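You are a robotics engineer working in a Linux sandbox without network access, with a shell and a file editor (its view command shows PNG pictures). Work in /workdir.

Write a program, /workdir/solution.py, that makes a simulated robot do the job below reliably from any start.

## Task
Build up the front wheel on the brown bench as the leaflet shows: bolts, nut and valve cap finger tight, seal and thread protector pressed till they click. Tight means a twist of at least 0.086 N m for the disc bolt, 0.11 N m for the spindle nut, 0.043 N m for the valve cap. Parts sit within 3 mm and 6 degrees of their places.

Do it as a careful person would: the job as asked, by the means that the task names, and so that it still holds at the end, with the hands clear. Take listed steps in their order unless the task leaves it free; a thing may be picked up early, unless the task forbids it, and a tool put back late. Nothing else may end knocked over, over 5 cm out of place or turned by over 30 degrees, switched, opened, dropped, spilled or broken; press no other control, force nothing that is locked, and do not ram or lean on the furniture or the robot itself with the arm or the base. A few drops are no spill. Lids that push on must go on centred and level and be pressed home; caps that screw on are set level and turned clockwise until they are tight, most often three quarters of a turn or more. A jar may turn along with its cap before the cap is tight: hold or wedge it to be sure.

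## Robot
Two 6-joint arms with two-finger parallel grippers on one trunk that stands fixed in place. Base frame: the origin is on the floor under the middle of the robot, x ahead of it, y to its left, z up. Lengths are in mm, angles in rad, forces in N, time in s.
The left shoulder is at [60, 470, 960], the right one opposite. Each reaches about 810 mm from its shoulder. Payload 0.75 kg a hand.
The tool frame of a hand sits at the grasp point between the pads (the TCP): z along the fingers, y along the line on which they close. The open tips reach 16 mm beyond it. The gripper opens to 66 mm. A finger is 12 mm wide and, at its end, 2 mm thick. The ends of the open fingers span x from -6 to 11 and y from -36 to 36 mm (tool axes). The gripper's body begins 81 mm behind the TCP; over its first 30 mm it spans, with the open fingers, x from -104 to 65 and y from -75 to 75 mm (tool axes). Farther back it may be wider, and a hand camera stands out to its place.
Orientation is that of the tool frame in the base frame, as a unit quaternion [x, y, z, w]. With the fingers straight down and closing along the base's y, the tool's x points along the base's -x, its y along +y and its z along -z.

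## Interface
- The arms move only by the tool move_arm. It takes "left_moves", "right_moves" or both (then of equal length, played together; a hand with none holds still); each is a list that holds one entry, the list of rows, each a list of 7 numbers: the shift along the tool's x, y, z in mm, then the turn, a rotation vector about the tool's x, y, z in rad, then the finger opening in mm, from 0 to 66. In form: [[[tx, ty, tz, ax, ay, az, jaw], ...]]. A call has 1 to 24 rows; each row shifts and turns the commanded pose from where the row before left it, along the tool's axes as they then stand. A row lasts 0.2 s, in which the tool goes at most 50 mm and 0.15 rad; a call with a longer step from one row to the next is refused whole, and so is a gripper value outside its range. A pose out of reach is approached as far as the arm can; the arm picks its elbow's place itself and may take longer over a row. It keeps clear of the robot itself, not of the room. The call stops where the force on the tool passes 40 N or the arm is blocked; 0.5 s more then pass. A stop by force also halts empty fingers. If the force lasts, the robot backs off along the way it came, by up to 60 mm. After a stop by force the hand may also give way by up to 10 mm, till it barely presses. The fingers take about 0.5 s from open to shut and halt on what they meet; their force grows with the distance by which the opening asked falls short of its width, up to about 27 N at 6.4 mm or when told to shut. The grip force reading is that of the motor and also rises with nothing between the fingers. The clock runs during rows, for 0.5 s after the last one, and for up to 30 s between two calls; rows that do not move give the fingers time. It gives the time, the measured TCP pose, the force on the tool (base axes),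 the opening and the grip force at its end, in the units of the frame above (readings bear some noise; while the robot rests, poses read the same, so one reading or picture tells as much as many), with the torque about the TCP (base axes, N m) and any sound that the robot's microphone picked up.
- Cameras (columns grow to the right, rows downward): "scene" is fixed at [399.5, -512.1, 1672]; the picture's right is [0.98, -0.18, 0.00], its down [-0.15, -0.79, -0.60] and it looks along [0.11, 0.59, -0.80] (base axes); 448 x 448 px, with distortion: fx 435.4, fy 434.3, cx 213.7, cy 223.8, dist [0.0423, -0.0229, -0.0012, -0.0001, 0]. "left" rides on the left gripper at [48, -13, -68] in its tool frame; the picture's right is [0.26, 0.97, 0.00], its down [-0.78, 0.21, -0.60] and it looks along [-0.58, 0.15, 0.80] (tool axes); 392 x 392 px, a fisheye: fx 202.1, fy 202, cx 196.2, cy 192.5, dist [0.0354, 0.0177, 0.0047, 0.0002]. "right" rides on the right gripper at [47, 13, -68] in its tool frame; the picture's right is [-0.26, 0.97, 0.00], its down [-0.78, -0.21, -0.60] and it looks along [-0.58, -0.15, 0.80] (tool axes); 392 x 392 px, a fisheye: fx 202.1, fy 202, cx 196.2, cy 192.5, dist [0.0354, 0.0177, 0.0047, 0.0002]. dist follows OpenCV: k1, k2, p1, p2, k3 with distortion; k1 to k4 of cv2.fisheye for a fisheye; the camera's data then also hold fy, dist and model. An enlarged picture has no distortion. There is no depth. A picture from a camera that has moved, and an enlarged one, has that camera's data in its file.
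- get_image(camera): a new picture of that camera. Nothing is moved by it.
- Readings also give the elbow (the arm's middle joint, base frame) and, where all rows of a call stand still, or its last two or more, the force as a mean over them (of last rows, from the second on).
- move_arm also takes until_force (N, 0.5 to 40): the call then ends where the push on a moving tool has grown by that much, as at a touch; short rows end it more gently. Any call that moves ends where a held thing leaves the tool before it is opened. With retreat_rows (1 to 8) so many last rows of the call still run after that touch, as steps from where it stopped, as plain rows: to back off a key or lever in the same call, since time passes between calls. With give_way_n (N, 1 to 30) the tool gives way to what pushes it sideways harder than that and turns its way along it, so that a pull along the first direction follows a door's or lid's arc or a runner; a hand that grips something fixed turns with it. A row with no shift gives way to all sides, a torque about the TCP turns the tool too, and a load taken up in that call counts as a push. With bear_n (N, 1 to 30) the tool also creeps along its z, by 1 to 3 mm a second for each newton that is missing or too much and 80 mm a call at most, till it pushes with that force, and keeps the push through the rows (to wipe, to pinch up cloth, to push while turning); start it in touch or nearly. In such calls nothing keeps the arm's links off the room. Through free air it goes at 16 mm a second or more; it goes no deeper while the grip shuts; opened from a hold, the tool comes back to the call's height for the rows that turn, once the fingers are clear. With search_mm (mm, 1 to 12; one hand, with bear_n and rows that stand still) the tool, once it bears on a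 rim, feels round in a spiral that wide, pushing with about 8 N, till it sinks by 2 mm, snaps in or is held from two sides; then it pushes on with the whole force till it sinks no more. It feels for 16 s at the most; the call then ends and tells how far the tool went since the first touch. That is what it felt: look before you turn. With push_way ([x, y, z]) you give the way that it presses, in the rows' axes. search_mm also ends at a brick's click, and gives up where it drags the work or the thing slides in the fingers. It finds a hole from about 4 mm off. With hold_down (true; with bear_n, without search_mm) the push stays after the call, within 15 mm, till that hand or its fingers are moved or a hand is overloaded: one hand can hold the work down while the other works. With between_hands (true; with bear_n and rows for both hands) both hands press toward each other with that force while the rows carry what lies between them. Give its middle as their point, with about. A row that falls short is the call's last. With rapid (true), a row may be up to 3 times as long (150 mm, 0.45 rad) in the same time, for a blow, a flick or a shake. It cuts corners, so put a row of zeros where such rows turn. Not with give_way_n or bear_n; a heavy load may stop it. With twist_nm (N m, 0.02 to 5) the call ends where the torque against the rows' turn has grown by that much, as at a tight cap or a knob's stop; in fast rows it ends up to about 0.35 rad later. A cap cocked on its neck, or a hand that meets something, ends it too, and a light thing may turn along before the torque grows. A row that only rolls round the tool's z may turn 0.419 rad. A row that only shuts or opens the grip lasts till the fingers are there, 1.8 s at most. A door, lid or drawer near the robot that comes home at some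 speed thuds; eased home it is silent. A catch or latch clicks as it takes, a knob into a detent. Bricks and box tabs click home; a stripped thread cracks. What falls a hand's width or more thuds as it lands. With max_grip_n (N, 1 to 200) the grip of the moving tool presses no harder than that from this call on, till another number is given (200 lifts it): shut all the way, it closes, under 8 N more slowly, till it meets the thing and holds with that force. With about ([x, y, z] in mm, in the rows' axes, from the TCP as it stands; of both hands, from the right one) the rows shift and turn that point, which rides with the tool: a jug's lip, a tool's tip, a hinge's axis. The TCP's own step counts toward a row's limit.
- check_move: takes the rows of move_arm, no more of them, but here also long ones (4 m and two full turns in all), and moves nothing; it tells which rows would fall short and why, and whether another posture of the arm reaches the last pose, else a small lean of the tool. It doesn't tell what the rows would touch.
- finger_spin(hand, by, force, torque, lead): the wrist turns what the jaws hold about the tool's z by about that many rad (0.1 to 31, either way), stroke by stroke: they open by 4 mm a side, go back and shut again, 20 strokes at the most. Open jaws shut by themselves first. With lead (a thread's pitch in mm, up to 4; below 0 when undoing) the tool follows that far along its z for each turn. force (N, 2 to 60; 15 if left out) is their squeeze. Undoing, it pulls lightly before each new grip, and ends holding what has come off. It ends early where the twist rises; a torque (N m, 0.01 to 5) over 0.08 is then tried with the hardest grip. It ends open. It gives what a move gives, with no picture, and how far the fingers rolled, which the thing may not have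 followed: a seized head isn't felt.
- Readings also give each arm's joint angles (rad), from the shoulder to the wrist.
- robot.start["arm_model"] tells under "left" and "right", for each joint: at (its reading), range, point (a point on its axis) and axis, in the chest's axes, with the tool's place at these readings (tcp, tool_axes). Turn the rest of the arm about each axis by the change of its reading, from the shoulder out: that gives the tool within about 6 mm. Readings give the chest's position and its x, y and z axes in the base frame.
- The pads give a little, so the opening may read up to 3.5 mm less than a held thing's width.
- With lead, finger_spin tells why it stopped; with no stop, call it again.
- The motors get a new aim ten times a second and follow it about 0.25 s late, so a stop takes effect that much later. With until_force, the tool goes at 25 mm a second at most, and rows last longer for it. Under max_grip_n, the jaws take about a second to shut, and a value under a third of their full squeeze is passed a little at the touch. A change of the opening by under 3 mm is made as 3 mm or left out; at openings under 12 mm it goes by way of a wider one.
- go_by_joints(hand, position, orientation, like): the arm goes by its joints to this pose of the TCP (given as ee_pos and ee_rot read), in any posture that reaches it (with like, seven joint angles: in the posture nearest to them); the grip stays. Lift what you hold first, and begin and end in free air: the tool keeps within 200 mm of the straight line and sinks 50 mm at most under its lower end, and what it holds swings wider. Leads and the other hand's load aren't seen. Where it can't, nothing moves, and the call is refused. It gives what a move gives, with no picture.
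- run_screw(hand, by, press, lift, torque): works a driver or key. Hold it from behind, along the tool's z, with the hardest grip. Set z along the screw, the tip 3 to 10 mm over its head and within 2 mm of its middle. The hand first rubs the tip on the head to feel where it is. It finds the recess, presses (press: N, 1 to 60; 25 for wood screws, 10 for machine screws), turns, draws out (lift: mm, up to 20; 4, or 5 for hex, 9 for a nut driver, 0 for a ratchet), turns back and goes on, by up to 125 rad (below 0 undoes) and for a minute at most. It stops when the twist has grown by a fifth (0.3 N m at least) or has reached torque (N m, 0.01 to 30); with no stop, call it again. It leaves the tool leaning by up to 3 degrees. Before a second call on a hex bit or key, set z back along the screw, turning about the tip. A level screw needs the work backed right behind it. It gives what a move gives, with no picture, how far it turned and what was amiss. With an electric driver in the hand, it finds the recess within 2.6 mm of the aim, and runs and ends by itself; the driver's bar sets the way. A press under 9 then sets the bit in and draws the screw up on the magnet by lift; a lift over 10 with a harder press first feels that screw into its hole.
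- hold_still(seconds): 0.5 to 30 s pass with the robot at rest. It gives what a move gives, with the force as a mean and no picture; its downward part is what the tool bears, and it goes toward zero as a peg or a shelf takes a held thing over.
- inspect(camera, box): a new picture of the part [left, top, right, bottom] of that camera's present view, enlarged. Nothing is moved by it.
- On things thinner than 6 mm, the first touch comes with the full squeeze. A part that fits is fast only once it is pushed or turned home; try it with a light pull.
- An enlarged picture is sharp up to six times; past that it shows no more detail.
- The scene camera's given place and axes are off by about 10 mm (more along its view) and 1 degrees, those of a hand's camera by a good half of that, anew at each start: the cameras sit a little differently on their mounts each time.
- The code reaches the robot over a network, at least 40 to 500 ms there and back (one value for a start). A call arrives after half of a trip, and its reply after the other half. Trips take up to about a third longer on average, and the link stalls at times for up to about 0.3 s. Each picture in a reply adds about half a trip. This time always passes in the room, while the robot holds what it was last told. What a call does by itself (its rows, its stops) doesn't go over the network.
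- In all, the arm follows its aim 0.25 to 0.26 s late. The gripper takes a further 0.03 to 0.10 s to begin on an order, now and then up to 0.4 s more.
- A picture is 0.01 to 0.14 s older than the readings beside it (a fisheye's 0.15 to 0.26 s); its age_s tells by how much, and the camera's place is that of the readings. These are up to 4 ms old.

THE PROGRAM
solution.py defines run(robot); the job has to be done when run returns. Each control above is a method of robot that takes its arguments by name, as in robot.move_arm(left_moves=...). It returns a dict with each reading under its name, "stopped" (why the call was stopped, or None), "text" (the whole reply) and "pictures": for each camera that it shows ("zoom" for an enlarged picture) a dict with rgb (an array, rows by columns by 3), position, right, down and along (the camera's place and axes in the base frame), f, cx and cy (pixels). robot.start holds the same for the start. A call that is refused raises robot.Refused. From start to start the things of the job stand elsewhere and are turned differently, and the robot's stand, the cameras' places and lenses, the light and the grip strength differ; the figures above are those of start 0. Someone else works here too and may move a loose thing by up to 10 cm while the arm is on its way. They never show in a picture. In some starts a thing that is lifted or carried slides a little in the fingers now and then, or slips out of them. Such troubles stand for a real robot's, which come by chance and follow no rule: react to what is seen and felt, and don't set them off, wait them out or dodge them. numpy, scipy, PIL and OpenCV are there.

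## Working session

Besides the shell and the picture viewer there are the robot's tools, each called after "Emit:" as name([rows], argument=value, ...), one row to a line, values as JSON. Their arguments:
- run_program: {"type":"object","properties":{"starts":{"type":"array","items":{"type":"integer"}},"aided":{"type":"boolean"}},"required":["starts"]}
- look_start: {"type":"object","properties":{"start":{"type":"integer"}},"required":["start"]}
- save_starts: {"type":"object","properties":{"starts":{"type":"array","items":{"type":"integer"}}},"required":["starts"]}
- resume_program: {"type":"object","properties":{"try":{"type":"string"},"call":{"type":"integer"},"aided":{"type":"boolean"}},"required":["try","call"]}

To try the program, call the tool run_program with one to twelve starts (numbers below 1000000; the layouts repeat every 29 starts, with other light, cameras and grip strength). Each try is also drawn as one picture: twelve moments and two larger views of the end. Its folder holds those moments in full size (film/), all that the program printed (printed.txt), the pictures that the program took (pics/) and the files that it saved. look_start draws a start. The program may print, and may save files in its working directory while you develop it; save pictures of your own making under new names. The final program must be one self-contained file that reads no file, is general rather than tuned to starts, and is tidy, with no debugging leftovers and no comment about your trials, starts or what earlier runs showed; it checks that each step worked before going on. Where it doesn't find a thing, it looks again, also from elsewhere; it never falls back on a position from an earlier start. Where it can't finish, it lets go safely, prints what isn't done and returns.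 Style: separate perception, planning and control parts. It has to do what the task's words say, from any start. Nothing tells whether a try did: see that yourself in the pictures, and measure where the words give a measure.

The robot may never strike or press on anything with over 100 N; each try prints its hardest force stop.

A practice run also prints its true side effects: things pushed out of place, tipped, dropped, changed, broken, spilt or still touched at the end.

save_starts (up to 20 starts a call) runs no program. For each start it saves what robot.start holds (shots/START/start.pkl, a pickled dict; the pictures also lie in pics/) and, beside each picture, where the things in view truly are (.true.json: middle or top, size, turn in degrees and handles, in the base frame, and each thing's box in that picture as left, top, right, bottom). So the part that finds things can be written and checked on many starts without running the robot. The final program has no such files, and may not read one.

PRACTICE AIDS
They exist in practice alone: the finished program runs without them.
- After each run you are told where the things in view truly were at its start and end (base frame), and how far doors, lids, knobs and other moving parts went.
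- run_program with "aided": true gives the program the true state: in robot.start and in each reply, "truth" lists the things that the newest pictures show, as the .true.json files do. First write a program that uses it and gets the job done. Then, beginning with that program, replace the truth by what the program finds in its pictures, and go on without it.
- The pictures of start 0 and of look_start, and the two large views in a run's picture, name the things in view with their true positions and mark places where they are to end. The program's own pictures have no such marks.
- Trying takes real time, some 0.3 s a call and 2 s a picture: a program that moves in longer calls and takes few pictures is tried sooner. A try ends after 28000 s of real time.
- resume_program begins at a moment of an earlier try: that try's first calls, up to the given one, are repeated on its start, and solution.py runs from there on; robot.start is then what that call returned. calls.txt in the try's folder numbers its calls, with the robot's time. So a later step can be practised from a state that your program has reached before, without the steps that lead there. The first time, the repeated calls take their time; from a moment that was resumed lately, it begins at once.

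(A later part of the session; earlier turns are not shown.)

```bash
cd /workdir; cat src/i_shop.py; cat src/a_geometry.py
```

```text
# =====================================================================================
# Control: getting to know the workplace, and fetching parts in it
# =====================================================================================

STANDS = {BOLT: (COLLAR, 7.5), WASHER: (NUT, 10)}     # what can bear a part, and how high


class Workshop:
    """The two hands, the wheel and the parts."""

    def __init__(self, robot):
        self.room = Room()
        linkages = {side: Linkage(shoulder) for side, shoulder in SHOULDERS.items()}
        self.calibration = Calibration(linkages)
        arms = [Arm(robot, side, self.calibration, Planner(linkage, self.room))
                for side, linkage in linkages.items()]
        self.left, self.right = self.hands = [Hand(arm, Eye(robot, arm)) for arm in arms]
        self.parts, self.lost, self.disc = [], set(), None
        self.mounted = {}       # the parts that are on the wheel, with the stroke that suits each
        self.landmark, self.hub_shape = None, HUB_SHAPE

    def get_bearings(self):
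        for hand in (self.right, self.left):
            hand.find_fingers()
        self.find_wheel()
        for hand, count in ((self.left, 11), (self.right, 7)):
            self.calibrate(hand, count)
            hand.park()

    def find_wheel(self):
        hand = self.left
        for x, y, distance in ((620, 230, 330), (600, 230, 260), (560, 60, 300), (620, 400, 300)):
            middle = np.array([x, y, FLANGE])
            hand.arm.travel(hand.planner.views(middle, distance)[0][1])
            fit = hand.eye.find_hub(middle, 150)
            if fit is not None:
                self.mark_wheel(fit.pose)
                return
        raise Trouble("the wheel's hub isn't to be seen")

    def note_wheel(self):
        wheel = self.calibration.landmarks[self.landmark]
        for part, _ in self.mounted.values():
            part.pose = pose(at=apply(wheel @ inverse(self.room.wheel), part.place))
        self.room.note_wheel(wheel)

    def mark_wheel(self, seen):
        """Makes the hub, seen in a new place, a new landmark."""
        guess = upright(seen, [*seen[:2, 3], FLANGE])
        self.landmark = self.calibration.new_landmark(guess, [30, 30, 0.3, 1e-3, 1e-3, 0.1])
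        self.note_wheel()

    def watch_wheel(self):
        """Looks whether the wheel has shifted on the bench, and if so measures it anew."""
        hand, hub = self.use(self.left), self.room.hub
        hand.arm.jaw = hand.arm.OPEN
        for reach, (_, tool) in zip((8, 25, 60, 110), hand.planner.views(hub, 190)):
            hand.arm.travel(tool)
            fit = hand.eye.check_hub(self.hub_shape, [self.room.wheel], reach)
            if fit is not None:
                shift = hand.eye.picture.on_level(fit.pose[:3, 3], hub[2]) - hub
                turn = twist_between(self.room.wheel, fit.pose)[5]
                say("wheel", shift, turn / DEG, fit.support)
                if length(shift) + 50 * abs(turn) > 0.9:
                    self.mark_wheel(fit.pose)
                    self.calibrate(hand, 4)
                return
        raise Trouble("the wheel's hub isn't to be seen")

    def calibrate(self, hand, count):
        """Looks at the hub from many postures, which brings out the errors of the readings."""
        seen, side, views = 0, hand.arm.side, hand.planner.varied_views(self.room.hub, 2 * count)
        for tool in islice(views, 3 * count):
            hand.arm.travel(tool)
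            reach = 14 if seen > 3 else 40 if seen else 60
            fit = hand.eye.check_hub(self.hub_shape, [self.room.wheel], reach)
            if fit is None:
                views.append(tool)
                continue
            self.calibration.add(side, hand.eye.picture, self.landmark, fit, 0.004)
            self.note_wheel()
            seen += 1
            if seen == count:
                break
        if seen < 4:
            raise Trouble(f"the {side} camera can't make out the hub")

    def scan(self, cells, choice):
        """Gives a picture of each patch of the bench, by the hand that has the better view."""
        plan = [(cell, *max(((hand, hand.planner.views(cell)) for hand in self.hands),
                            key=lambda option: [merit for merit, _ in option[1]])) for cell in cells]
        for cell, hand, views in sorted(plan, key=lambda item: item[1].arm.side):
            if views:
                self.use(hand).arm.travel(views[choice % len(views)][1])
                yield hand.eye, hand.eye.look(cell + 10 * UP, 90), cell

    def use(self, hand):
        """Gives the hand, with the other one out of its way."""
        (self.right if hand is self.left else self.left).park()
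        return hand

    def survey(self):
        """Finds all the parts, looking from other sides as long as one is missing."""
        found = []
        for choice in (0, 2, 5):
            for eye, picture, cell in self.scan(bench_cells(self.room.hub), choice):
                found += eye.find_parts(picture, cell)
                if self.disc is None:
                    self.disc = eye.find_disc(picture, cell)
            self.parts = likeliest_parts(found, [] if self.disc is None else [self.disc])
            if self.disc is not None and len(self.parts) == sum(s.count for s in KIT.values()):
                break
        if self.disc is None:
            raise Missing("the brake disc isn't to be seen")
        self.note_parts()

    def note_parts(self):
        self.room.note_disc(self.disc)
        for part in self.parts:
            self.room.note(part)
            if KIT[part.kind].rest and not part.lying:
                part.stand = part.kind
                self.room.posts[part.kind] = [(*part.place[:2], 22, BENCH + 20)]
        if BOLT in self.room.posts:
            self.room.posts[BOLT] = rack_posts([p.place for p in self.parts if p.stand is BOLT])

    def seek(self, part):
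        """Looks for a part near its last place and then all over the bench; tells if it's found."""
        self.room.posts.pop(part, None)
        if part.stand is not None and any(eye.check_part(part, 4, support=0.7)
                                          for eye, _, _ in self.scan([part.place], 0)):
            self.room.note(part)
            return True
        others = [post for other in self.parts for post in self.room.posts.get(other, ())]
        cells = sorted(bench_cells(self.room.hub), key=lambda cell: length(cell - part.place))
        for some, choice in ((cells[:9], 0), (cells[9:], 0), (cells, 2), (cells, 5)):
            found = [item for eye, picture, cell in self.scan(some, choice)
                     for item in eye.find_parts(picture, cell, others, DROPPED_KIT)]
            for seen in likeliest_parts(found, []):
                if seen.kind is part.kind:
                    part.pose, part.landmark = seen.pose, None
                    part.stand = BOLT if seen.kind is BOLT and not seen.lying else None
                    self.room.forget(part.middle)
                    self.room.note(part)
                    say("found again", part.kind.name, part.middle, part.lying)
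                    return True
        return False

    def seek_disc(self, near):
        """Looks for the disc, first round this place; gives its pose."""
        hand = self.use(self.left)
        cells = disc_cells(self.room.hub, near)
        for choice, cell in (*product((0, 3, 7), cells[:1]), *product((0, 3, 7), cells[1:])):
            for _, tool in hand.planner.views(cell, 280)[choice:choice + 1]:
                hand.arm.travel(tool)
                disc = hand.eye.find_fallen_disc(cell)
                if disc is not None:
                    self.room.note_disc(disc)
                    return disc
        raise Missing("the brake disc isn't to be seen")

    def clear_hands(self):
        """Lifts the hands and sets down what they hold."""
        for hand in self.hands:
            if hand.part in self.parts and not hand.holds():
                self.lost.add(hand.part)
            if hand.part in self.lost or hand.part not in self.parts:
                hand.part = None
            hand.withdraw()
        for hand in self.hands:
            if hand.part is not None:
                self.set_down(self.use(hand))

    def recover(self, trouble):
        """Clears the hands after a step went wrong, and finds what has gone astray."""
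        if isinstance(trouble, Lost):
            self.lost.add(trouble.part)
        self.clear_hands()
        if self.mounted:
            with suppress(Trouble):     # the disc may lie askew on the hub
                self.watch_wheel()
        for part in list(self.lost):
            found = self.seek(part)
            if part in self.parts and not found:
                raise Missing(f"the {part.kind.name} isn't to be seen")
            if found and part not in self.parts:
                self.parts.append(part)
                self.mounted = {name: item for name, item in self.mounted.items()
                                if item[0] is not part}
            self.lost.remove(part)

    def part(self, kind):
        for part in sorted(self.parts, key=lambda part: part.lying):
            if part.kind is kind:
                return part
        self.parts.append(Part(kind, pose(at=self.room.hub)))
        raise Lost(self.parts[-1], "to be seen")

    def mount(self, name, part, stroke, place):
        """Notes that a part is on the wheel and no longer one of the loose ones."""
        part.pose, part.stand = pose(at=place), None
        self.parts.remove(part)
        self.mounted[name] = part, stroke

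    def best_hand(self, part, leans=None):
        """The hand that can take a part best, and the merit of its grip."""
        return max(((hand, hand.grasp_for(part, leans).merit) for hand in self.hands),
                   key=lambda option: option[1])

    def fetch(self, kind, leans):
        """Brings a part into the left hand, which is to hold it with one of these leans."""
        part = self.part(kind)
        for _ in range(3):
            if part.lying or self.left.grasp_for(part, leans).tool is None:
                (self.ferry_to_stand if kind in STANDS else self.ferry)(part, leans)
        self.use(self.left).take(part, leans)

    def ready_to_raise(self, part):
        """Lays a lying part, if need be, such that it can be stood up; gives the hand for that."""
        lying = LYING[part.kind]
        for _ in range(3):
            for _ in range(1 + lying.reversible):
                hand, merit = self.best_hand(part, lying.leans)
                if merit > 33:
                    return hand
                part.pose = turned(part.pose, rot_z(np.pi * lying.reversible), part.middle)
            hand, merit = self.best_hand(part)
            say("relay", part.kind.name, hand.arm.side, merit)
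            if merit < -4:
                break
            self.use(hand).take(part)
            self.set_down(hand)
        raise Trouble(f"no way to stand the {part.kind.name} up")

    def ready_to_ferry(self, part, leans, later):
        """The hand that is to take a standing part, and any leans that suit its new place too."""
        (hand, merit), taker = self.best_hand(part), (self.left.planner, leans)
        if merit < -2:
            raise Trouble(f"no free way to the {part.kind.name}")
        spot = handover_spot(self.room, [Handover(part.kind, [taker, (hand.planner, LEANS)]), *later])
        fitting = [lean for lean in LEANS if spot is not None and Handover(
            part.kind, [taker, (hand.planner, [lean])]).rate(spot)[0] > 36]
        return hand, fitting if hand.grasp_for(part, fitting).merit > 0 else None

    def ferry(self, part, leans, later=()):
        """Stands a part where the left hand can take it with one of these leans."""
        if part.lying:
            hand, fitting = self.ready_to_raise(part), LYING[part.kind].leans
        else:
            hand, fitting = self.ready_to_ferry(part, leans, later)
        self.use(hand).take(part, fitting)
        self.set_down(hand, leans, later)

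    def set_down(self, hand, leans=LEANS, later=()):
        """Sets the held part on a free place; if it can be, on one that suits the left hand."""
        part, takers = hand.part, [(self.left.planner, leans), (hand.planner, LEANS[2:])]
        best, spare = (Handover(part.kind, [(hand.planner, [hand.lean]), taker]) for taker in takers)
        plans = [[best, *later]] * 3 + [[spare]] * 2
        if part.lying:
            plans = [[Relay(part.kind, hand.hold, hand.planner, [h.planner for h in self.hands])]] * 3
        for plan in plans:
            spot = handover_spot(self.room, plan)
            if spot is not None:
                hand.glance_ahead(spot)
                if self.room.is_free(spot):
                    return (hand.lay if part.lying else hand.put)(spot, plan[0].rate(spot)[1])
        raise Trouble("there is no free place on the bench")

    def ferry_to_stand(self, part, leans):
        """Hands over a part that can't be taken off the bare bench, with another as its stand."""
        kind, height = STANDS[part.kind]
        stand, choice = self.part(kind), LYING[part.kind].leans if part.lying else LEANS
        hand = self.ready_to_raise(part) if part.lying else self.best_hand(part, choice)[0]

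        def handover(choice):
            return Handover(part.kind, [(hand.planner, choice), (self.left.planner, leans)], height)

        def fitting(merit):
            return [lean for lean in choice
                    if handover([lean]).rate(stand.place, [stand, part])[0] > merit]

        choice = [lean for lean in choice if hand.grasp_for(part, [lean]).merit > 0]
        if stand.lying or not (fitting(38) or part.stand is stand):
            self.ferry(stand, LEANS, [handover(choice)])
        if part.stand is not stand:
            self.use(hand).hover(stand, LEANS)
            hand.see(stand, 15)
        self.use(hand).take(part, fitting(38) or fitting(0))
        _, turn = handover([hand.lean]).rate(stand.place, [stand])
        hand.put(stand.place + height * UP, turn, stand)


"""Builds up the front wheel on the bench as its leaflet shows."""
from contextlib import suppress
from copy import copy
from dataclasses import dataclass, field, replace
from functools import lru_cache, partial
from itertools import islice, product, takewhile

import cv2
import numpy as np
from scipy.spatial.transform import Rotation

# =====================================================================================
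# Geometry (mm, rad; poses are 4 x 4 matrices)
# =====================================================================================

DEG = np.pi / 180
SIXTHS = np.arange(6) * 60 * DEG
UP = np.array([0.0, 0.0, 1.0])


def rot_x(a):
    c, s = np.cos(a), np.sin(a)
    return np.array([[1, 0, 0], [0, c, -s], [0, s, c]])


def rot_y(a):
    c, s = np.cos(a), np.sin(a)
    return np.array([[c, 0, s], [0, 1, 0], [-s, 0, c]])


def rot_z(a):
    c, s = np.cos(a), np.sin(a)
    return np.array([[c, -s, 0], [s, c, 0], [0, 0, 1]])


def from_rotvec(v):
    return cv2.Rodrigues(np.array(v, float))[0]


def to_rotvec(rot):
    return Rotation.from_matrix(rot).as_rotvec()


def pose(rot=np.eye(3), at=(0, 0, 0)):
    out = np.eye(4)
    out[:3, :3], out[:3, 3] = rot, at
    return out


def inverse(frame):
    return pose(frame[:3, :3].T, -frame[:3, :3].T @ frame[:3, 3])


def apply(frame, points):
    return np.asarray(points, float) @ frame[:3, :3].T + frame[:3, 3]


def shifted(frame, by):
    return pose(frame[:3, :3], frame[:3, 3] + by)


def turned(frame, rot, about):
    return pose(rot @ frame[:3, :3], about + rot @ (frame[:3, 3] - about))


def nudged(frame, twist):
    """The frame after a small shift and turn along its own axes."""
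    return frame @ pose(from_rotvec(twist[3:]), twist[:3])


def twist_between(a, b):
    step = inverse(a) @ b
    return np.r_[step[:3, 3], to_rotvec(step[:3, :3])]


def distance_between(a, b):
    """How far two poses are apart, with a turn counted as at the end of a finger's length."""
    return length(twist_between(a, b) * [1, 1, 1, 100, 100, 100])


def adjoint(frame):
    """Carries a twist from the frame's own axes into those of its parent."""
    rot, out = frame[:3, :3], np.zeros((6, 6))
    out[:3, :3] = out[3:, 3:] = rot
    out[:3, 3:] = np.cross(frame[:3, 3], rot.T).T
    return out


def length(v):
    return np.linalg.norm(v, axis=-1)


def unit(v):
    return v / (length(v)[..., None] + 1e-12)


def heading(v):
    return np.arctan2(v[1], v[0])


def level(angle):
    """Level unit vectors with these headings."""
    return np.stack([np.cos(angle), np.sin(angle), np.zeros_like(angle, float)], -1)


def wrap(angle, period=2 * np.pi):
    return (angle + period / 2) % period - period / 2


def tilt_of(frame):
    return np.arccos(np.clip(frame[2, 2], -1, 1))


def upright(frame, at):
    """The frame set level at this place, with its heading kept."""
    return pose(rot_z(heading(frame[:3, 0])), at)


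def tool_axes(yaw, lean=0.0):
    """Fingers down, closing level, their tips leaning toward the heading yaw."""
    return rot_z(yaw) @ rot_y(np.pi - lean)


class Linkage:
    """Kinematics of one arm: waist, shoulder, elbow and a ball wrist."""
    UPPER = np.array([59.55, 0.0, 300.0])
    FOREARM = 300.0
    HAND = 199.8
    CRANK = np.arctan2(UPPER[0], UPPER[2])

    def __init__(self, shoulder):
        self.shoulder = np.array(shoulder, float)

    def frames(self, q):
        """The tool's pose, and a point on each joint's axis with that axis."""
        waist = rot_z(q[0])
        upper = waist @ rot_y(q[1])
        fore = upper @ rot_y(q[2] - np.pi / 2)
        rolled = fore @ rot_x(q[3])
        bent = rolled @ rot_y(q[4])
        elbow = self.shoulder + upper @ self.UPPER
        wrist = elbow + fore[:, 0] * self.FOREARM
        tool = pose(bent @ rot_x(q[5]) @ rot_y(np.pi / 2), wrist + bent[:, 0] * self.HAND)
        points = np.array([self.shoulder, self.shoulder, elbow, wrist, wrist, wrist])
        axes = np.array([UP, upper[:, 1], fore[:, 1], fore[:, 0], rolled[:, 1], bent[:, 0]])
        return tool, points, axes

    def tool(self, q):
        return self.frames(q)[0]

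    def jacobian(self, q, at):
        _, points, axes = self.frames(q)
        return np.vstack([np.cross(axes, at - points).T, axes.T])

    def weight_torques(self, q):
        """What the arm's own weight asks of the four joints after the waist, in N m."""
        tool, points, axes = self.frames(q)
        centres = np.array([0.3 * points[1] + 0.7 * points[2], 0.4 * points[2] + 0.6 * points[3],
                            points[3] + 85 * tool[:3, 2] - 8 * tool[:3, 0]])
        borne = np.array([[8, 7.5, 10], [0, 7.5, 10], [0, 0, 10], [0, 0, 10]]) / 1000
        moments = borne @ centres - borne.sum(1)[:, None] * points[1:5]
        return axes[1:5, 1] * moments[:, 0] - axes[1:5, 0] * moments[:, 1]

    def wrist(self, tool):
        """The wrist's place as seen from the shoulder."""
        return tool[:3, 3] - tool[:3, 2] * self.HAND - self.shoulder

    def joints(self, tool):
        a, b, w = length(self.UPPER), self.FOREARM, self.wrist(tool)
        bend = np.arccos(np.clip((w @ w - a * a - b * b) / (2 * a * b), -1, 1))
        waist = heading(w)
        lift = (np.arctan2(length(w[:2]), w[2]) - self.CRANK
                - np.arctan2(b * np.sin(bend), a + b * np.cos(bend)))
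        fore = rot_z(waist) @ rot_y(lift + bend + self.CRANK - np.pi / 2)
        m = fore.T @ tool[:3, :3] @ rot_y(-np.pi / 2)
        return np.array([waist, lift, bend + self.CRANK, np.arctan2(m[1, 0], -m[2, 0]),
                         np.arccos(np.clip(m[0, 0], -1, 1)), np.arctan2(m[0, 1], m[0, 2])])
```

```bash
cd /workdir; sed -n 1,470p src/f_plan.py
```

```text
# =====================================================================================
# Planning: postures and routes that keep clear of the room
# =====================================================================================

JOINT_LOW = np.array([-3.0, -1.7, 0.33, -2.3, 0.2, -2.85])
JOINT_HIGH = np.array([3.0, 1.19, 2.9, 2.3, 2.1, 2.85])
LEANS = np.array([10, 0, 20, 30, 40, 50]) * DEG
ROOMY = 18.0    # more clearance than this makes a grip no better
FINGER_POINTS = 132     # so many of the hand's points, the first ones, are on the fingers


@lru_cache(maxsize=64)
def hand_points(opening, lens_y=0):
    """Points on the hand's skin, in the tool's frame."""
    depths = np.array([16, 8, 0, -8, -16, -24, -32, -40, -48, -60, -73])
    back, front, inner, outer = (np.interp(depths, [-73, -48, -33, 16], sizes) for sizes in (
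        [-21, -28, -22, -5], [21, 30, 25, 10.7], [0, 7, 5.5, 0], [28, 28, 24, 3]))
    points = [np.c_[x, side * (opening / 2 + y), depths]
              for x, y, side in product((back, (back + front) / 2, front), (inner, outer), (-1, 1))]
    blocks = [((-20, 20), range(-75, 76, 15), (-78, -100)),             # rail
              ((44, 66), (lens_y - 13, lens_y + 13), (-72, -95)),       # camera
              ((-38, 32), (-20, 20), (-88, -130)),                      # body
              ((-112, -85, -60), (-23, 0, 23), (-96, -140)),            # bracket
              ((-45, 30), (-44, 0, 44), (-135, -165, -200))]            # wrist
    return np.vstack(points + [list(product(*block)) for block in blocks])


def finger_gap(tool, opening, points):
    """The least distance of these points from the two wedge-shaped fingers."""
    x, y, z = apply(inverse(tool), points).T
    back, out = 16 - z, np.abs(y) - opening / 2
    return np.max([-back, 0.94 * (-2 - 0.364 * back - x), 0.94 * (x - 8.6 - 0.37 * back),
                   0.11 * back - out, 0.95 * (out - 2 - 0.33 * back)], 0).min()


def post_points(at, radius, low, high, rings=9):
    """Points on the wall of an upright post."""
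    rim = radius * level(np.arange(16) * np.pi / 8) + [at[0], at[1], 0]
    return np.vstack([rim + z * UP for z in np.linspace(low, high, rings)])


def box_gap(points, low, high):
    out = np.maximum(np.array(low) - points, points - np.array(high))
    return length(np.maximum(out, 0)) + np.minimum(out.max(-1), 0)


def post_gap(points, x, y, radius, top):
    out, over = np.hypot(points[..., 0] - x, points[..., 1] - y) - radius, points[..., 2] - top
    return np.hypot(np.maximum(out, 0), np.maximum(over, 0)) + np.minimum(np.maximum(out, over), 0)


def rack_posts(bolts):
    """Posts that fill the rack with these bolts in it; its empty holes may be at either end."""
    first, last = max(product(bolts, bolts), key=lambda pair: length(pair[0] - pair[1]))
    rack = pose(rot_z(heading(last - first)), first)
    return [(*apply(rack, [x, y, 0])[:2], 10, BENCH + 20)
            for x, y in product(np.linspace(length(last - first) - 130, 130, 12), (-9, 9))]


def hand_pose(place, yaw, lean, point=TOE):
    """The tool's pose that brings a point of the hand to this place."""
    axes = tool_axes(yaw, lean)
    return pose(axes, np.asarray(place, float) - axes @ point)


def grip_pose(axis, toe, yaw, lean, roll=0.0):
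    """The tool's pose with the pads at an upright axis and the toes at this height."""
    tool = hand_pose([axis[0], axis[1], 0], yaw, lean, PAD)
    tool = shifted(tool, (toe - apply(tool, TOE)[2]) * UP)
    return turned(tool, from_rotvec(roll * level(yaw)), apply(tool, PAD)) if roll else tool


def kept_above(tool, z):
    """The tool's pose, raised if need be till the fingers end at this height."""
    return shifted(tool, max(0, z - apply(tool, [TOE, HEEL])[:, 2].min()) * UP)


def lying_grip(part, lean):
    """The tool's pose across a lying part; the lean is the one it has once the part is upright."""
    tool = hand_pose(apply(part.pose, 0.61 * part.kind.height * UP), heading(part.pose[:3, 2]),
                     lean - tilt_of(part.pose), PAD)
    return kept_above(tool, BENCH + 0.8)


def poses_round(tool, axis, angle, step=0.1):
    """The poses of a swing about an upright axis."""
    count = int(abs(angle) / step) + 1
    return [turned(tool, rot_z(angle * (i + 1) / count), axis) for i in range(count)]


def yaw_of(tool):
    return heading(np.cross(tool[:3, 1], UP))


def lean_of(tool):
    return np.arctan2(-tool[2, 0], -tool[2, 2])


def hold_of(tool, part):
    """The pose in the tool's frame of a part that the closing pads have set straight."""
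    own = inverse(part.pose) @ tool
    axes = tool_axes((part.lying and part.kind.flats) * 30 * DEG, lean_of(own)).T
    pinched = apply(own, PAD)[2] * UP
    return pose(axes, apply(inverse(own), pinched) * [1, 0, 1] - axes @ pinched)


def bite_of(tool, kind, place):
    """How far an upright part could stand to either side before the pads would squeeze it out."""
    rim = polygon(np.array([(-9, 0, -4), (-2, 0, 16), (9, 0, 16), (16, 0, -4)]), 0.5).edges[:, :3]
    bites = []
    for side in (-0.5, 0.5):
        pad = apply(tool, rim + [0, side * kind.width, 0]) - place
        ahead = pad[pad[:, 2] < 0.8 * kind.height] @ level(yaw_of(tool))
        bites.append(min(ahead.max(initial=-20), -ahead.min(initial=20)))
    return min(bites) + 0.1 * kind.width


def poses_between(a, b, count):
    turn = to_rotvec(a[:3, :3].T @ b[:3, :3])
    start, way = apply(a, TIP), apply(b, TIP) - apply(a, TIP)
    steps = [(a[:3, :3] @ from_rotvec(turn * t), t) for t in np.arange(1, count + 1) / count]
    return [pose(axes, start + way * t - axes @ TIP) for axes, t in steps]


class Room:
    """What the arms have to keep clear of. Loose things are lists of upright posts."""

    def __init__(self):
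        self.wheel = None
        self.posts = {}

    @property
    def hub(self):
        return self.wheel[:3, 3]

    def note(self, part):
        radius = 0.55 * part.kind.width
        self.posts[part] = [(*part.place[:2], radius, part.top[2])]
        if part.lying:
            self.posts[part] = [(x, y, radius, z + radius)
                                for x, y, z in np.linspace(part.place, part.top, 9)[1::2]]

    def forget(self, place):
        """Drops the parts that were noted at this place."""
        self.posts = {thing: posts for thing, posts in self.posts.items()
                      if not (isinstance(thing, Part) and length(thing.middle - place) < 15)}

    def small_posts(self):
        return [post for thing, posts in self.posts.items() if not isinstance(thing, str)
                for post in posts]

    def note_disc(self, disc):
        self.posts["disc"] = [(*disc[:2, 3], 110, disc[2, 3] + 110 * np.sin(tilt_of(disc)))]

    def note_wheel(self, wheel):
        self.wheel = wheel
        x, y, _ = self.hub
        self.posts["hub"] = [(x, y, 50, SPIGOT + 10), (x, y, 6, SPINDLE_TOP + 6), (x, y, 110, SPIGOT)]
        x, y, z = apply(wheel, VALVE)
        self.posts["valve"] = [(x, y, 6, z + 6)]

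    def gap(self, points, ignore=()):
        """Distance from each point to the nearest obstacle."""
        gaps = [box_gap(points, (-900, -612, 0), (181, 612, 836))]
        if "bench" not in ignore:
            gaps.append(points[..., 2] - BENCH)
        if self.wheel is None:
            return np.minimum(gaps[0], box_gap(points, (250, -900, 0), (2000, 900, SPINDLE_TOP)))
        own = points - [self.hub[0], self.hub[1], 0]
        radius = length(own[..., :2])
        if "spokes" not in ignore:
            gaps.append(post_gap(own, 0, 0, 215, 838))
        gaps += [np.hypot(radius - 246, own[..., 2] - TYRE) - 35,               # tyre
                 box_gap(np.abs(own), (0, 152, 0), (226, 225, 775)),            # wheel stand
                 box_gap(own, (143, -2000, 0), (900, 2000, 902)),               # shelf
                 box_gap(own, (150, -330, 0), (900, 330, 1200)),                # leaflet
                 box_gap(own, (-2000, 565, 0), (900, 2000, 2000)),              # wall
                 box_gap(own, (-340, -2000, 0), (900, -560, 765))]              # the next bench
        posts = [post for thing, posts in self.posts.items() if thing not in ignore for post in posts]
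        if posts:
            gaps.append(post_gap(points[..., None, :], *np.transpose(posts)).min(-1))
        return np.min(gaps, 0)

    def is_free(self, spot):
        return self.gap(spot + 3 * UP, ["bench"]) > 35


@dataclass(order=True)
class Grasp:
    """A pose of the tool for taking a part; grasps compare by their merit."""
    merit: float = -np.inf
    tool: np.ndarray = field(default=None, compare=False)
    opening: float = 0.0


@dataclass(order=True)
class Stroke:
    """A turn of the leaning hand about an upright axis, clockwise from first to last.

    Where the spindle leaves no room for that, it is taken between the fingers as a brace: the left
    finger rests on it while the right one bears on the part.
    """
    merit: float
    lean: float
    first: float
    last: float
    brace: np.ndarray = field(default=None, compare=False)      # the spindle, seen from the axis

    @property
    def middle(self):
        return (self.first + self.last) / 2

    @property
    def entry(self):
        """A heading with which the hand can come down holding the part."""
        return self.middle if self.brace is None else heading(-self.brace)

    def spread(self, yaw):
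        """By how much the brace keeps the fingers wider than the part."""
        return 0.0 if self.brace is None else max(0.0, rot_z(-yaw) @ self.brace @ [0.11, 1, 0])

    def tools(self, axis, toe):
        """The poses from first to last; a braced finger also draws back to roll the part."""
        count = int((self.first - self.last) / 0.138) + 2
        leads = np.linspace(2, -2, count) * (self.brace is not None)
        return [grip_pose(axis + rot_z(yaw) @ [lead, self.spread(yaw) / 2, 0], toe, yaw, self.lean)
                for yaw, lead in zip(np.linspace(self.first, self.last, count), leads)]


class Planner:
    """Finds the postures and routes of one arm."""

    def __init__(self, linkage, room):
        self.linkage, self.room = linkage, room
        self.lens_y = -14 * np.sign(linkage.shoulder[1])
        self.blocked = []       # poses that the arm was kept from taking

    def bearing_of(self, place):
        return heading(np.asarray(place) - self.linkage.shoulder)

    def reaches(self, tool, elbow=0.0):
        """Whether the arm can take this pose with its elbow bent by at least so much."""
        q = self.linkage.joints(tool)
        return bool(np.all(q > JOINT_LOW) and np.all(q < JOINT_HIGH) and q[2] > elbow)

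    def strain(self, tool):
        """Grows near the arm's full stretch, a straight or wound-up wrist, and blocked poses."""
        q = self.linkage.joints(tool)
        return (np.interp(q[2], [0.3, 0.75, 1.1], [3.2, 0.5, 0]) + 6 * max(0, 0.5 - q[4])
                + 0.4 * abs(q[3]) + 0.4 * abs(q[5])
                + sum(max(0, 6 - distance_between(tool, other) / 6) for other in self.blocked))

    def clearance(self, tool, opening, ignore=(), load=()):
        """The least distance of the hand, its load and the forearm from the room."""
        skin = apply(tool, hand_points(round(opening), self.lens_y))
        _, points, _ = self.linkage.frames(self.linkage.joints(tool))
        gaps = self.room.gap(np.vstack([skin, apply(tool, np.reshape(load, (-1, 3))),
                                        np.linspace(points[2], points[3], 5)]), ignore)
        return min(gaps[:-5].min(), gaps[-5:].min() - 40, skin[FINGER_POINTS:, 2].min() - BENCH)

    def best_grasp(self, options, opening, ignore):
        """The best of these grips, each given with how far its lean is from the favoured one."""
        best = Grasp()
        for tool, unfavoured in options:
            if self.reaches(tool) and self.reaches(shifted(tool, 40 * UP)):
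                ease = 30 - 4 * self.strain(tool) - 6 * abs(unfavoured)
                if ease + ROOMY > best.merit:
                    gap = self.clearance(tool, opening, ("bench", *ignore))
                    if gap > 6 and ease + min(gap, ROOMY) > best.merit:
                        best = Grasp(ease + min(gap, ROOMY), tool, opening)
        return best

    def grasp(self, kind, place, leans, turn=None, ignore=()):
        """The best plain grip on an upright part; turn is that of its flats."""
        bearing, toe = self.bearing_of(place), max(place[2] + kind.toe, BENCH - 1)
        yaws = bearing + np.arange(-100, 101, 10) * DEG
        if kind.flats and turn is not None:
            yaws = bearing + wrap(turn - bearing, 60 * DEG) + np.arange(-2, 3) * 60 * DEG
        return self.best_grasp(((grip_pose(place, toe, yaw, lean), lean - leans[0])
                                for lean, yaw in product(leans, yaws)), kind.width + 12, ignore)

    def lying_grasp(self, part, leans):
        """The best grip across a lying part, with one of these leans from its axis."""
        return self.best_grasp(((lying_grip(part, lean), 0) for lean in leans),
                               LYING[part.kind].girth + 14, [part])

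    def moving_grasp(self, part):
        """The best grip, across or lengthwise, with which a lying part can be laid elsewhere."""
        best, kind = Grasp(), part.kind
        for quarter, lean, short in product(range(4), np.arange(-30, 51, 10) * DEG, (0, 2, -2)):
            opening, height = (LYING[kind].girth + 9, 0.61 * kind.height)
            if quarter % 2:
                opening, height = kind.height + 10, kind.height / 2
            yaw = heading(part.pose[:3, 2]) + quarter * np.pi / 2
            place = apply(part.pose, height * UP) - short * level(yaw)
            tool = kept_above(hand_pose(place, yaw, lean, PAD), BENCH + 0.8)
            if opening < 50 and self.reaches(tool) and self.reaches(shifted(tool, 40 * UP)):
                gap = self.clearance(tool, opening, ("bench", part))
                merit = (np.interp(gap, [-100, 3, 15], [-100, 3, 8]) - 0.5 * self.strain(tool)
                         - quarter % 2 - abs(short) / 2)
                best = max(best, Grasp(merit, tool, opening))
        return best

    def cramped_grasp(self, kind, place, ignore):
        """The best grip, rolled or shallow if need be, on a part that is hard to get at."""
        opening = (1.15 if kind.flats else 1) * kind.width + 7

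        def grasp(settings):
            yaw, lean, roll, higher, shorter = settings
            toe = max(kind.toe, 2 + (opening / 2 + 2) * abs(np.sin(roll))) + 10 * higher
            tool = grip_pose(place - 10 * shorter * level(yaw), place[2] + toe, yaw, lean, roll)
            if not (self.reaches(tool) and -0.3 < lean < 1 and abs(roll) < 0.6 and higher >= 0):
                return Grasp()
            gap = self.clearance(tool, opening, ("bench", *ignore))
            return Grasp(np.interp(gap, [-100, 3, 10], [-100, 3, 6]) - 0.5 * self.strain(tool)
                         + np.interp(bite_of(tool, kind, place), [-20, 2.5, 5], [-45, 0, 2])
                         - 4 * abs(roll) - higher, tool, opening)

        steps = np.random.default_rng(0).normal(size=(300, 5)) * np.geomspace(0.15, 0.01, 300)[:, None]
        grid = product(np.arange(0, 6.28, 0.25), np.arange(-0.1, 1, 0.2), (-0.5, -0.25, 0, 0.25, 0.5))
        found = []
        for settings in sorted(([*g, 0.1, 0] for g in grid), key=grasp)[-4:]:
            best = grasp(settings)
            for step in steps:
                other = grasp(settings + step)
                if other > best:
                    best, settings = other, settings + step
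            found.append(best)
        return max(found)

    def way_out(self, grasp, count, ignore):
        """Poses, 5 mm apart, that lead up from a grip; the first keep the part between the pads."""
        path, across = [grasp.tool], grasp.tool[:3, 1]
        ways = np.vstack([UP, *(level(np.arange(8) * np.pi / 4) + z * UP for z in (3, 1, 0.15))])
        for step in range(count):
            options = unit(ways - (step < 4) * np.outer(ways @ across, across))
            tools = list(filter(self.reaches, (shifted(path[-1], 5 * way) for way in options
                                               if way[2] > 0)))
            path.append(max(tools or path[-1:], key=lambda tool: 0.4 * tool[2, 3] + min(
                self.clearance(tool, grasp.opening, ("bench", *ignore)), 6 + step / 2)))
        return path

    def views(self, place, distance=200):
        """Merits and poses, the best first, of slanting looks at a place along the fingers."""
        views, yaws = [], self.bearing_of(place) + np.arange(-80, 81, 20) * DEG
        for yaw, lean in product(yaws, np.array([10, 25, 40, 55]) * DEG):
            tool = hand_pose(place, yaw, lean, np.array([48 - 0.2 * distance, 0, distance - 70]))
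            if self.reaches(tool) and self.clearance(tool, 66) > 25:
                sight = np.linspace(place, apply(tool, LENS), 9)[2:]
                gap = self.room.gap(sight, ("bench", *self.room.posts)).min()
                views.append((min(gap, 60) / 20 - self.strain(tool) - 3 * abs(lean - 25 * DEG), tool))
        return sorted(views, key=lambda view: -view[0])

    def varied_views(self, place, count):
        """Poses, as unlike as can be, in which the camera sees the place ahead of the fingers."""
        bearing, tools = self.bearing_of(place), []
        nearest = min(length((place - self.linkage.shoulder)[:2]) - 20, 700)
        for back, side, height, yaw, lean in product((0, 60, 130), (-130, 0, 130), (955, 1020, 1090),
                                                     range(-75, 76, 25), range(0, 61, 15)):
            tip = self.linkage.shoulder * [1, 1, 0] + rot_z(bearing) @ [nearest - back, side, height]
            tool = hand_pose(tip, bearing + yaw * DEG, lean * DEG)
            sight = unit(place - apply(tool, LENS))
            x, y, z = sight @ tool[:3, :3]
            if (sight[2] < -0.5 and -0.25 * z < x < 0.15 * z and abs(y) < 0.6 * z
                    and self.reaches(tool) and self.strain(tool) < 2
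                    and self.clearance(tool, 66) > 40):
                tools.append(tool)
        joints, chosen = np.array([self.linkage.joints(tool) for tool in tools]), []
        novelty = 1 / (1 + length(joints - joints.mean(0)))
        for _ in range(min(count, len(tools))):
            chosen.append(novelty.argmax())
            novelty = length((joints[:, None] - joints[chosen]) * [4, 2, 2, 1, 2, 1]).min(1)
        return [tools[i] for i in chosen]

    def strokes(self, axis, toes, opening, angle, posts=None):
        """For each lean, the best first, a turn of up to this angle that is free at these heights."""
        found, yaws = {}, self.bearing_of(axis) + np.arange(120, -121, -3) * DEG
        for lean in np.arange(5, 51 if posts is None else 56, 5) * DEG:
            run = []
            for yaw in yaws:
                tools = [grip_pose(axis, toe, yaw, lean) for toe in toes]
                if not (all(self.reaches(tool, 0.6) for tool in tools)
                        and (posts is None or finger_gap(tools[0], opening, posts) > 2)
                        and self.clearance(tools[0], opening, ("hub", "valve")) > 6):
                    run = []
                    continue
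                run = [item for item in run if item[0] - yaw < angle + DEG]
                run.append((yaw, max(map(self.strain, tools))))
                merit = np.sqrt(run[0][0] - yaw) - 0.25 * lean - 0.12 * max(s for _, s in run)
                stroke = Stroke(merit, lean, run[0][0], yaw)
                found[lean] = max(stroke, found.get(lean, stroke))
        return sorted(found.values(), reverse=True)

    def bolt_strokes(self, axis):
        """Free strokes past the spindle, or braced ones where those would be too short."""
        hub, toes = self.room.hub, (872, 900)
        free = self.strokes(axis, toes, 22, 120 * DEG, post_points(hub, 6, SPIGOT, SPINDLE_TOP))
        line_to_bolt, braced = heading(axis - hub), []
        if free and free[0].first - free[0].last > 38 * DEG:
            return free
        for lean in np.array([40, 45, 50, 55]) * DEG:
            yaws = [yaw for yaw in line_to_bolt + np.arange(45, -4, -3) * DEG
                    if self.reaches(grip_pose(axis, toes[0] + 8, yaw, lean), 0.55)]
            if yaws and yaws[-1] < line_to_bolt:
                strain = max(self.strain(grip_pose(axis, toes[1], yaw, lean)) for yaw in yaws)
                braced.append(Stroke(np.sqrt(yaws[0] - yaws[-1]) - 0.25 * lean - 0.12 * strain,
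                                     lean, yaws[0], yaws[-1], hub - axis))
        return sorted(braced, reverse=True) or free

    def climb(self, tool, by, step):
        """Poses from this one to one that much higher, drawn in and turned as the arm demands."""
        end = shifted(tool, by * UP)
        wrist = self.linkage.wrist(end)
        excess = length(wrist[:2]) - np.sqrt(max(595 ** 2 - wrist[2] ** 2, 0))
        end = shifted(end, -max(excess, 0) * level(heading(wrist)))
        count = int(length((end - tool)[:3, 3]) / step) + 1 if by > 1 else 0
        path = np.unwrap(list(map(self.linkage.joints, [tool] + poses_between(tool, end, count))),
                         axis=0)
        return [tool] + [self.linkage.tool(q) for q in np.clip(path[1:], JOINT_LOW, JOINT_HIGH)]

    def swing(self, a, b, step):
        """Postures from one pose to another with every joint moving evenly."""
        qa, qb = self.linkage.joints(a), self.linkage.joints(b)
        marks = [self.linkage.tool(q) for q in np.linspace(qa, qb, 5)]
        hops = [twist_between(*pair) for pair in zip(marks, marks[1:])]
        count = 4 * max(max(length(hop[:3]) / step, length(hop[3:]) / 0.11) for hop in hops)
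        count = int(max(count, np.abs(qb - qa).max() / 0.15)) + 1
        return [self.linkage.tool(q) for q in np.linspace(qa, qb, count + 1)[1:]]

    def route(self, start, goal, opening, load=(), step=35):
        """Poses that lead up, across and down, no higher than it takes to keep clear, or None."""
        best = -6, None
        for height in np.arange(min(start[2, 3], goal[2, 3], 1119), 1120, 25):
            up, down = (self.climb(end, height - end[2, 3], 0.6 * step) for end in (start, goal))
            across = self.swing(up[-1], down[-1], step)
            gap = min(self.clearance(tool, opening, load=load) for tool in up[-1:] + across)
            if gap > best[0] + 1:
                best = gap, up[1:] + across + down[-2::-1]
            if gap > 28:
                break
        return best[1]


def bench_cells(hub):
    """Middles of the patches into which the bench top round the wheel is parted."""
    rows = np.arange(-280, 120, 95)
    return [np.array([hub[0] + x, hub[1] + y, BENCH]) for i, x in enumerate(rows)
            for y in np.arange(-465, 500, 95)[::(-1) ** i] if np.hypot(x, y) > 270]


def disc_cells(hub, near):
    """Places, on the wheel and beside it, round which a disc is sought that fell near this one."""
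    spots = [(near - hub)[:2], *product((-190, -60, 70), range(-190, 461, 130))]
    return [np.r_[hub[:2] + spot, np.interp(np.hypot(*spot), [0, 130, 280, 300], [885, 855, 855, 785])]
            for spot in sorted(spots, key=lambda spot: length(spots[0] - spot))]


@dataclass
class Handover:
    """A standing part that each planner has to be able to grip with one of its leans."""
    kind: Kind
    users: list
    height: float = 0.0

    def rate(self, spot, ignore=(), least=-np.inf):
        """The merit of the poorest grip there, if it can pass the least, and the best turn."""
        best = least, None
        for turn in np.arange(6) * 10 * DEG if self.kind.flats else [None]:
            merit = np.inf
            for planner, leans in self.users:
```

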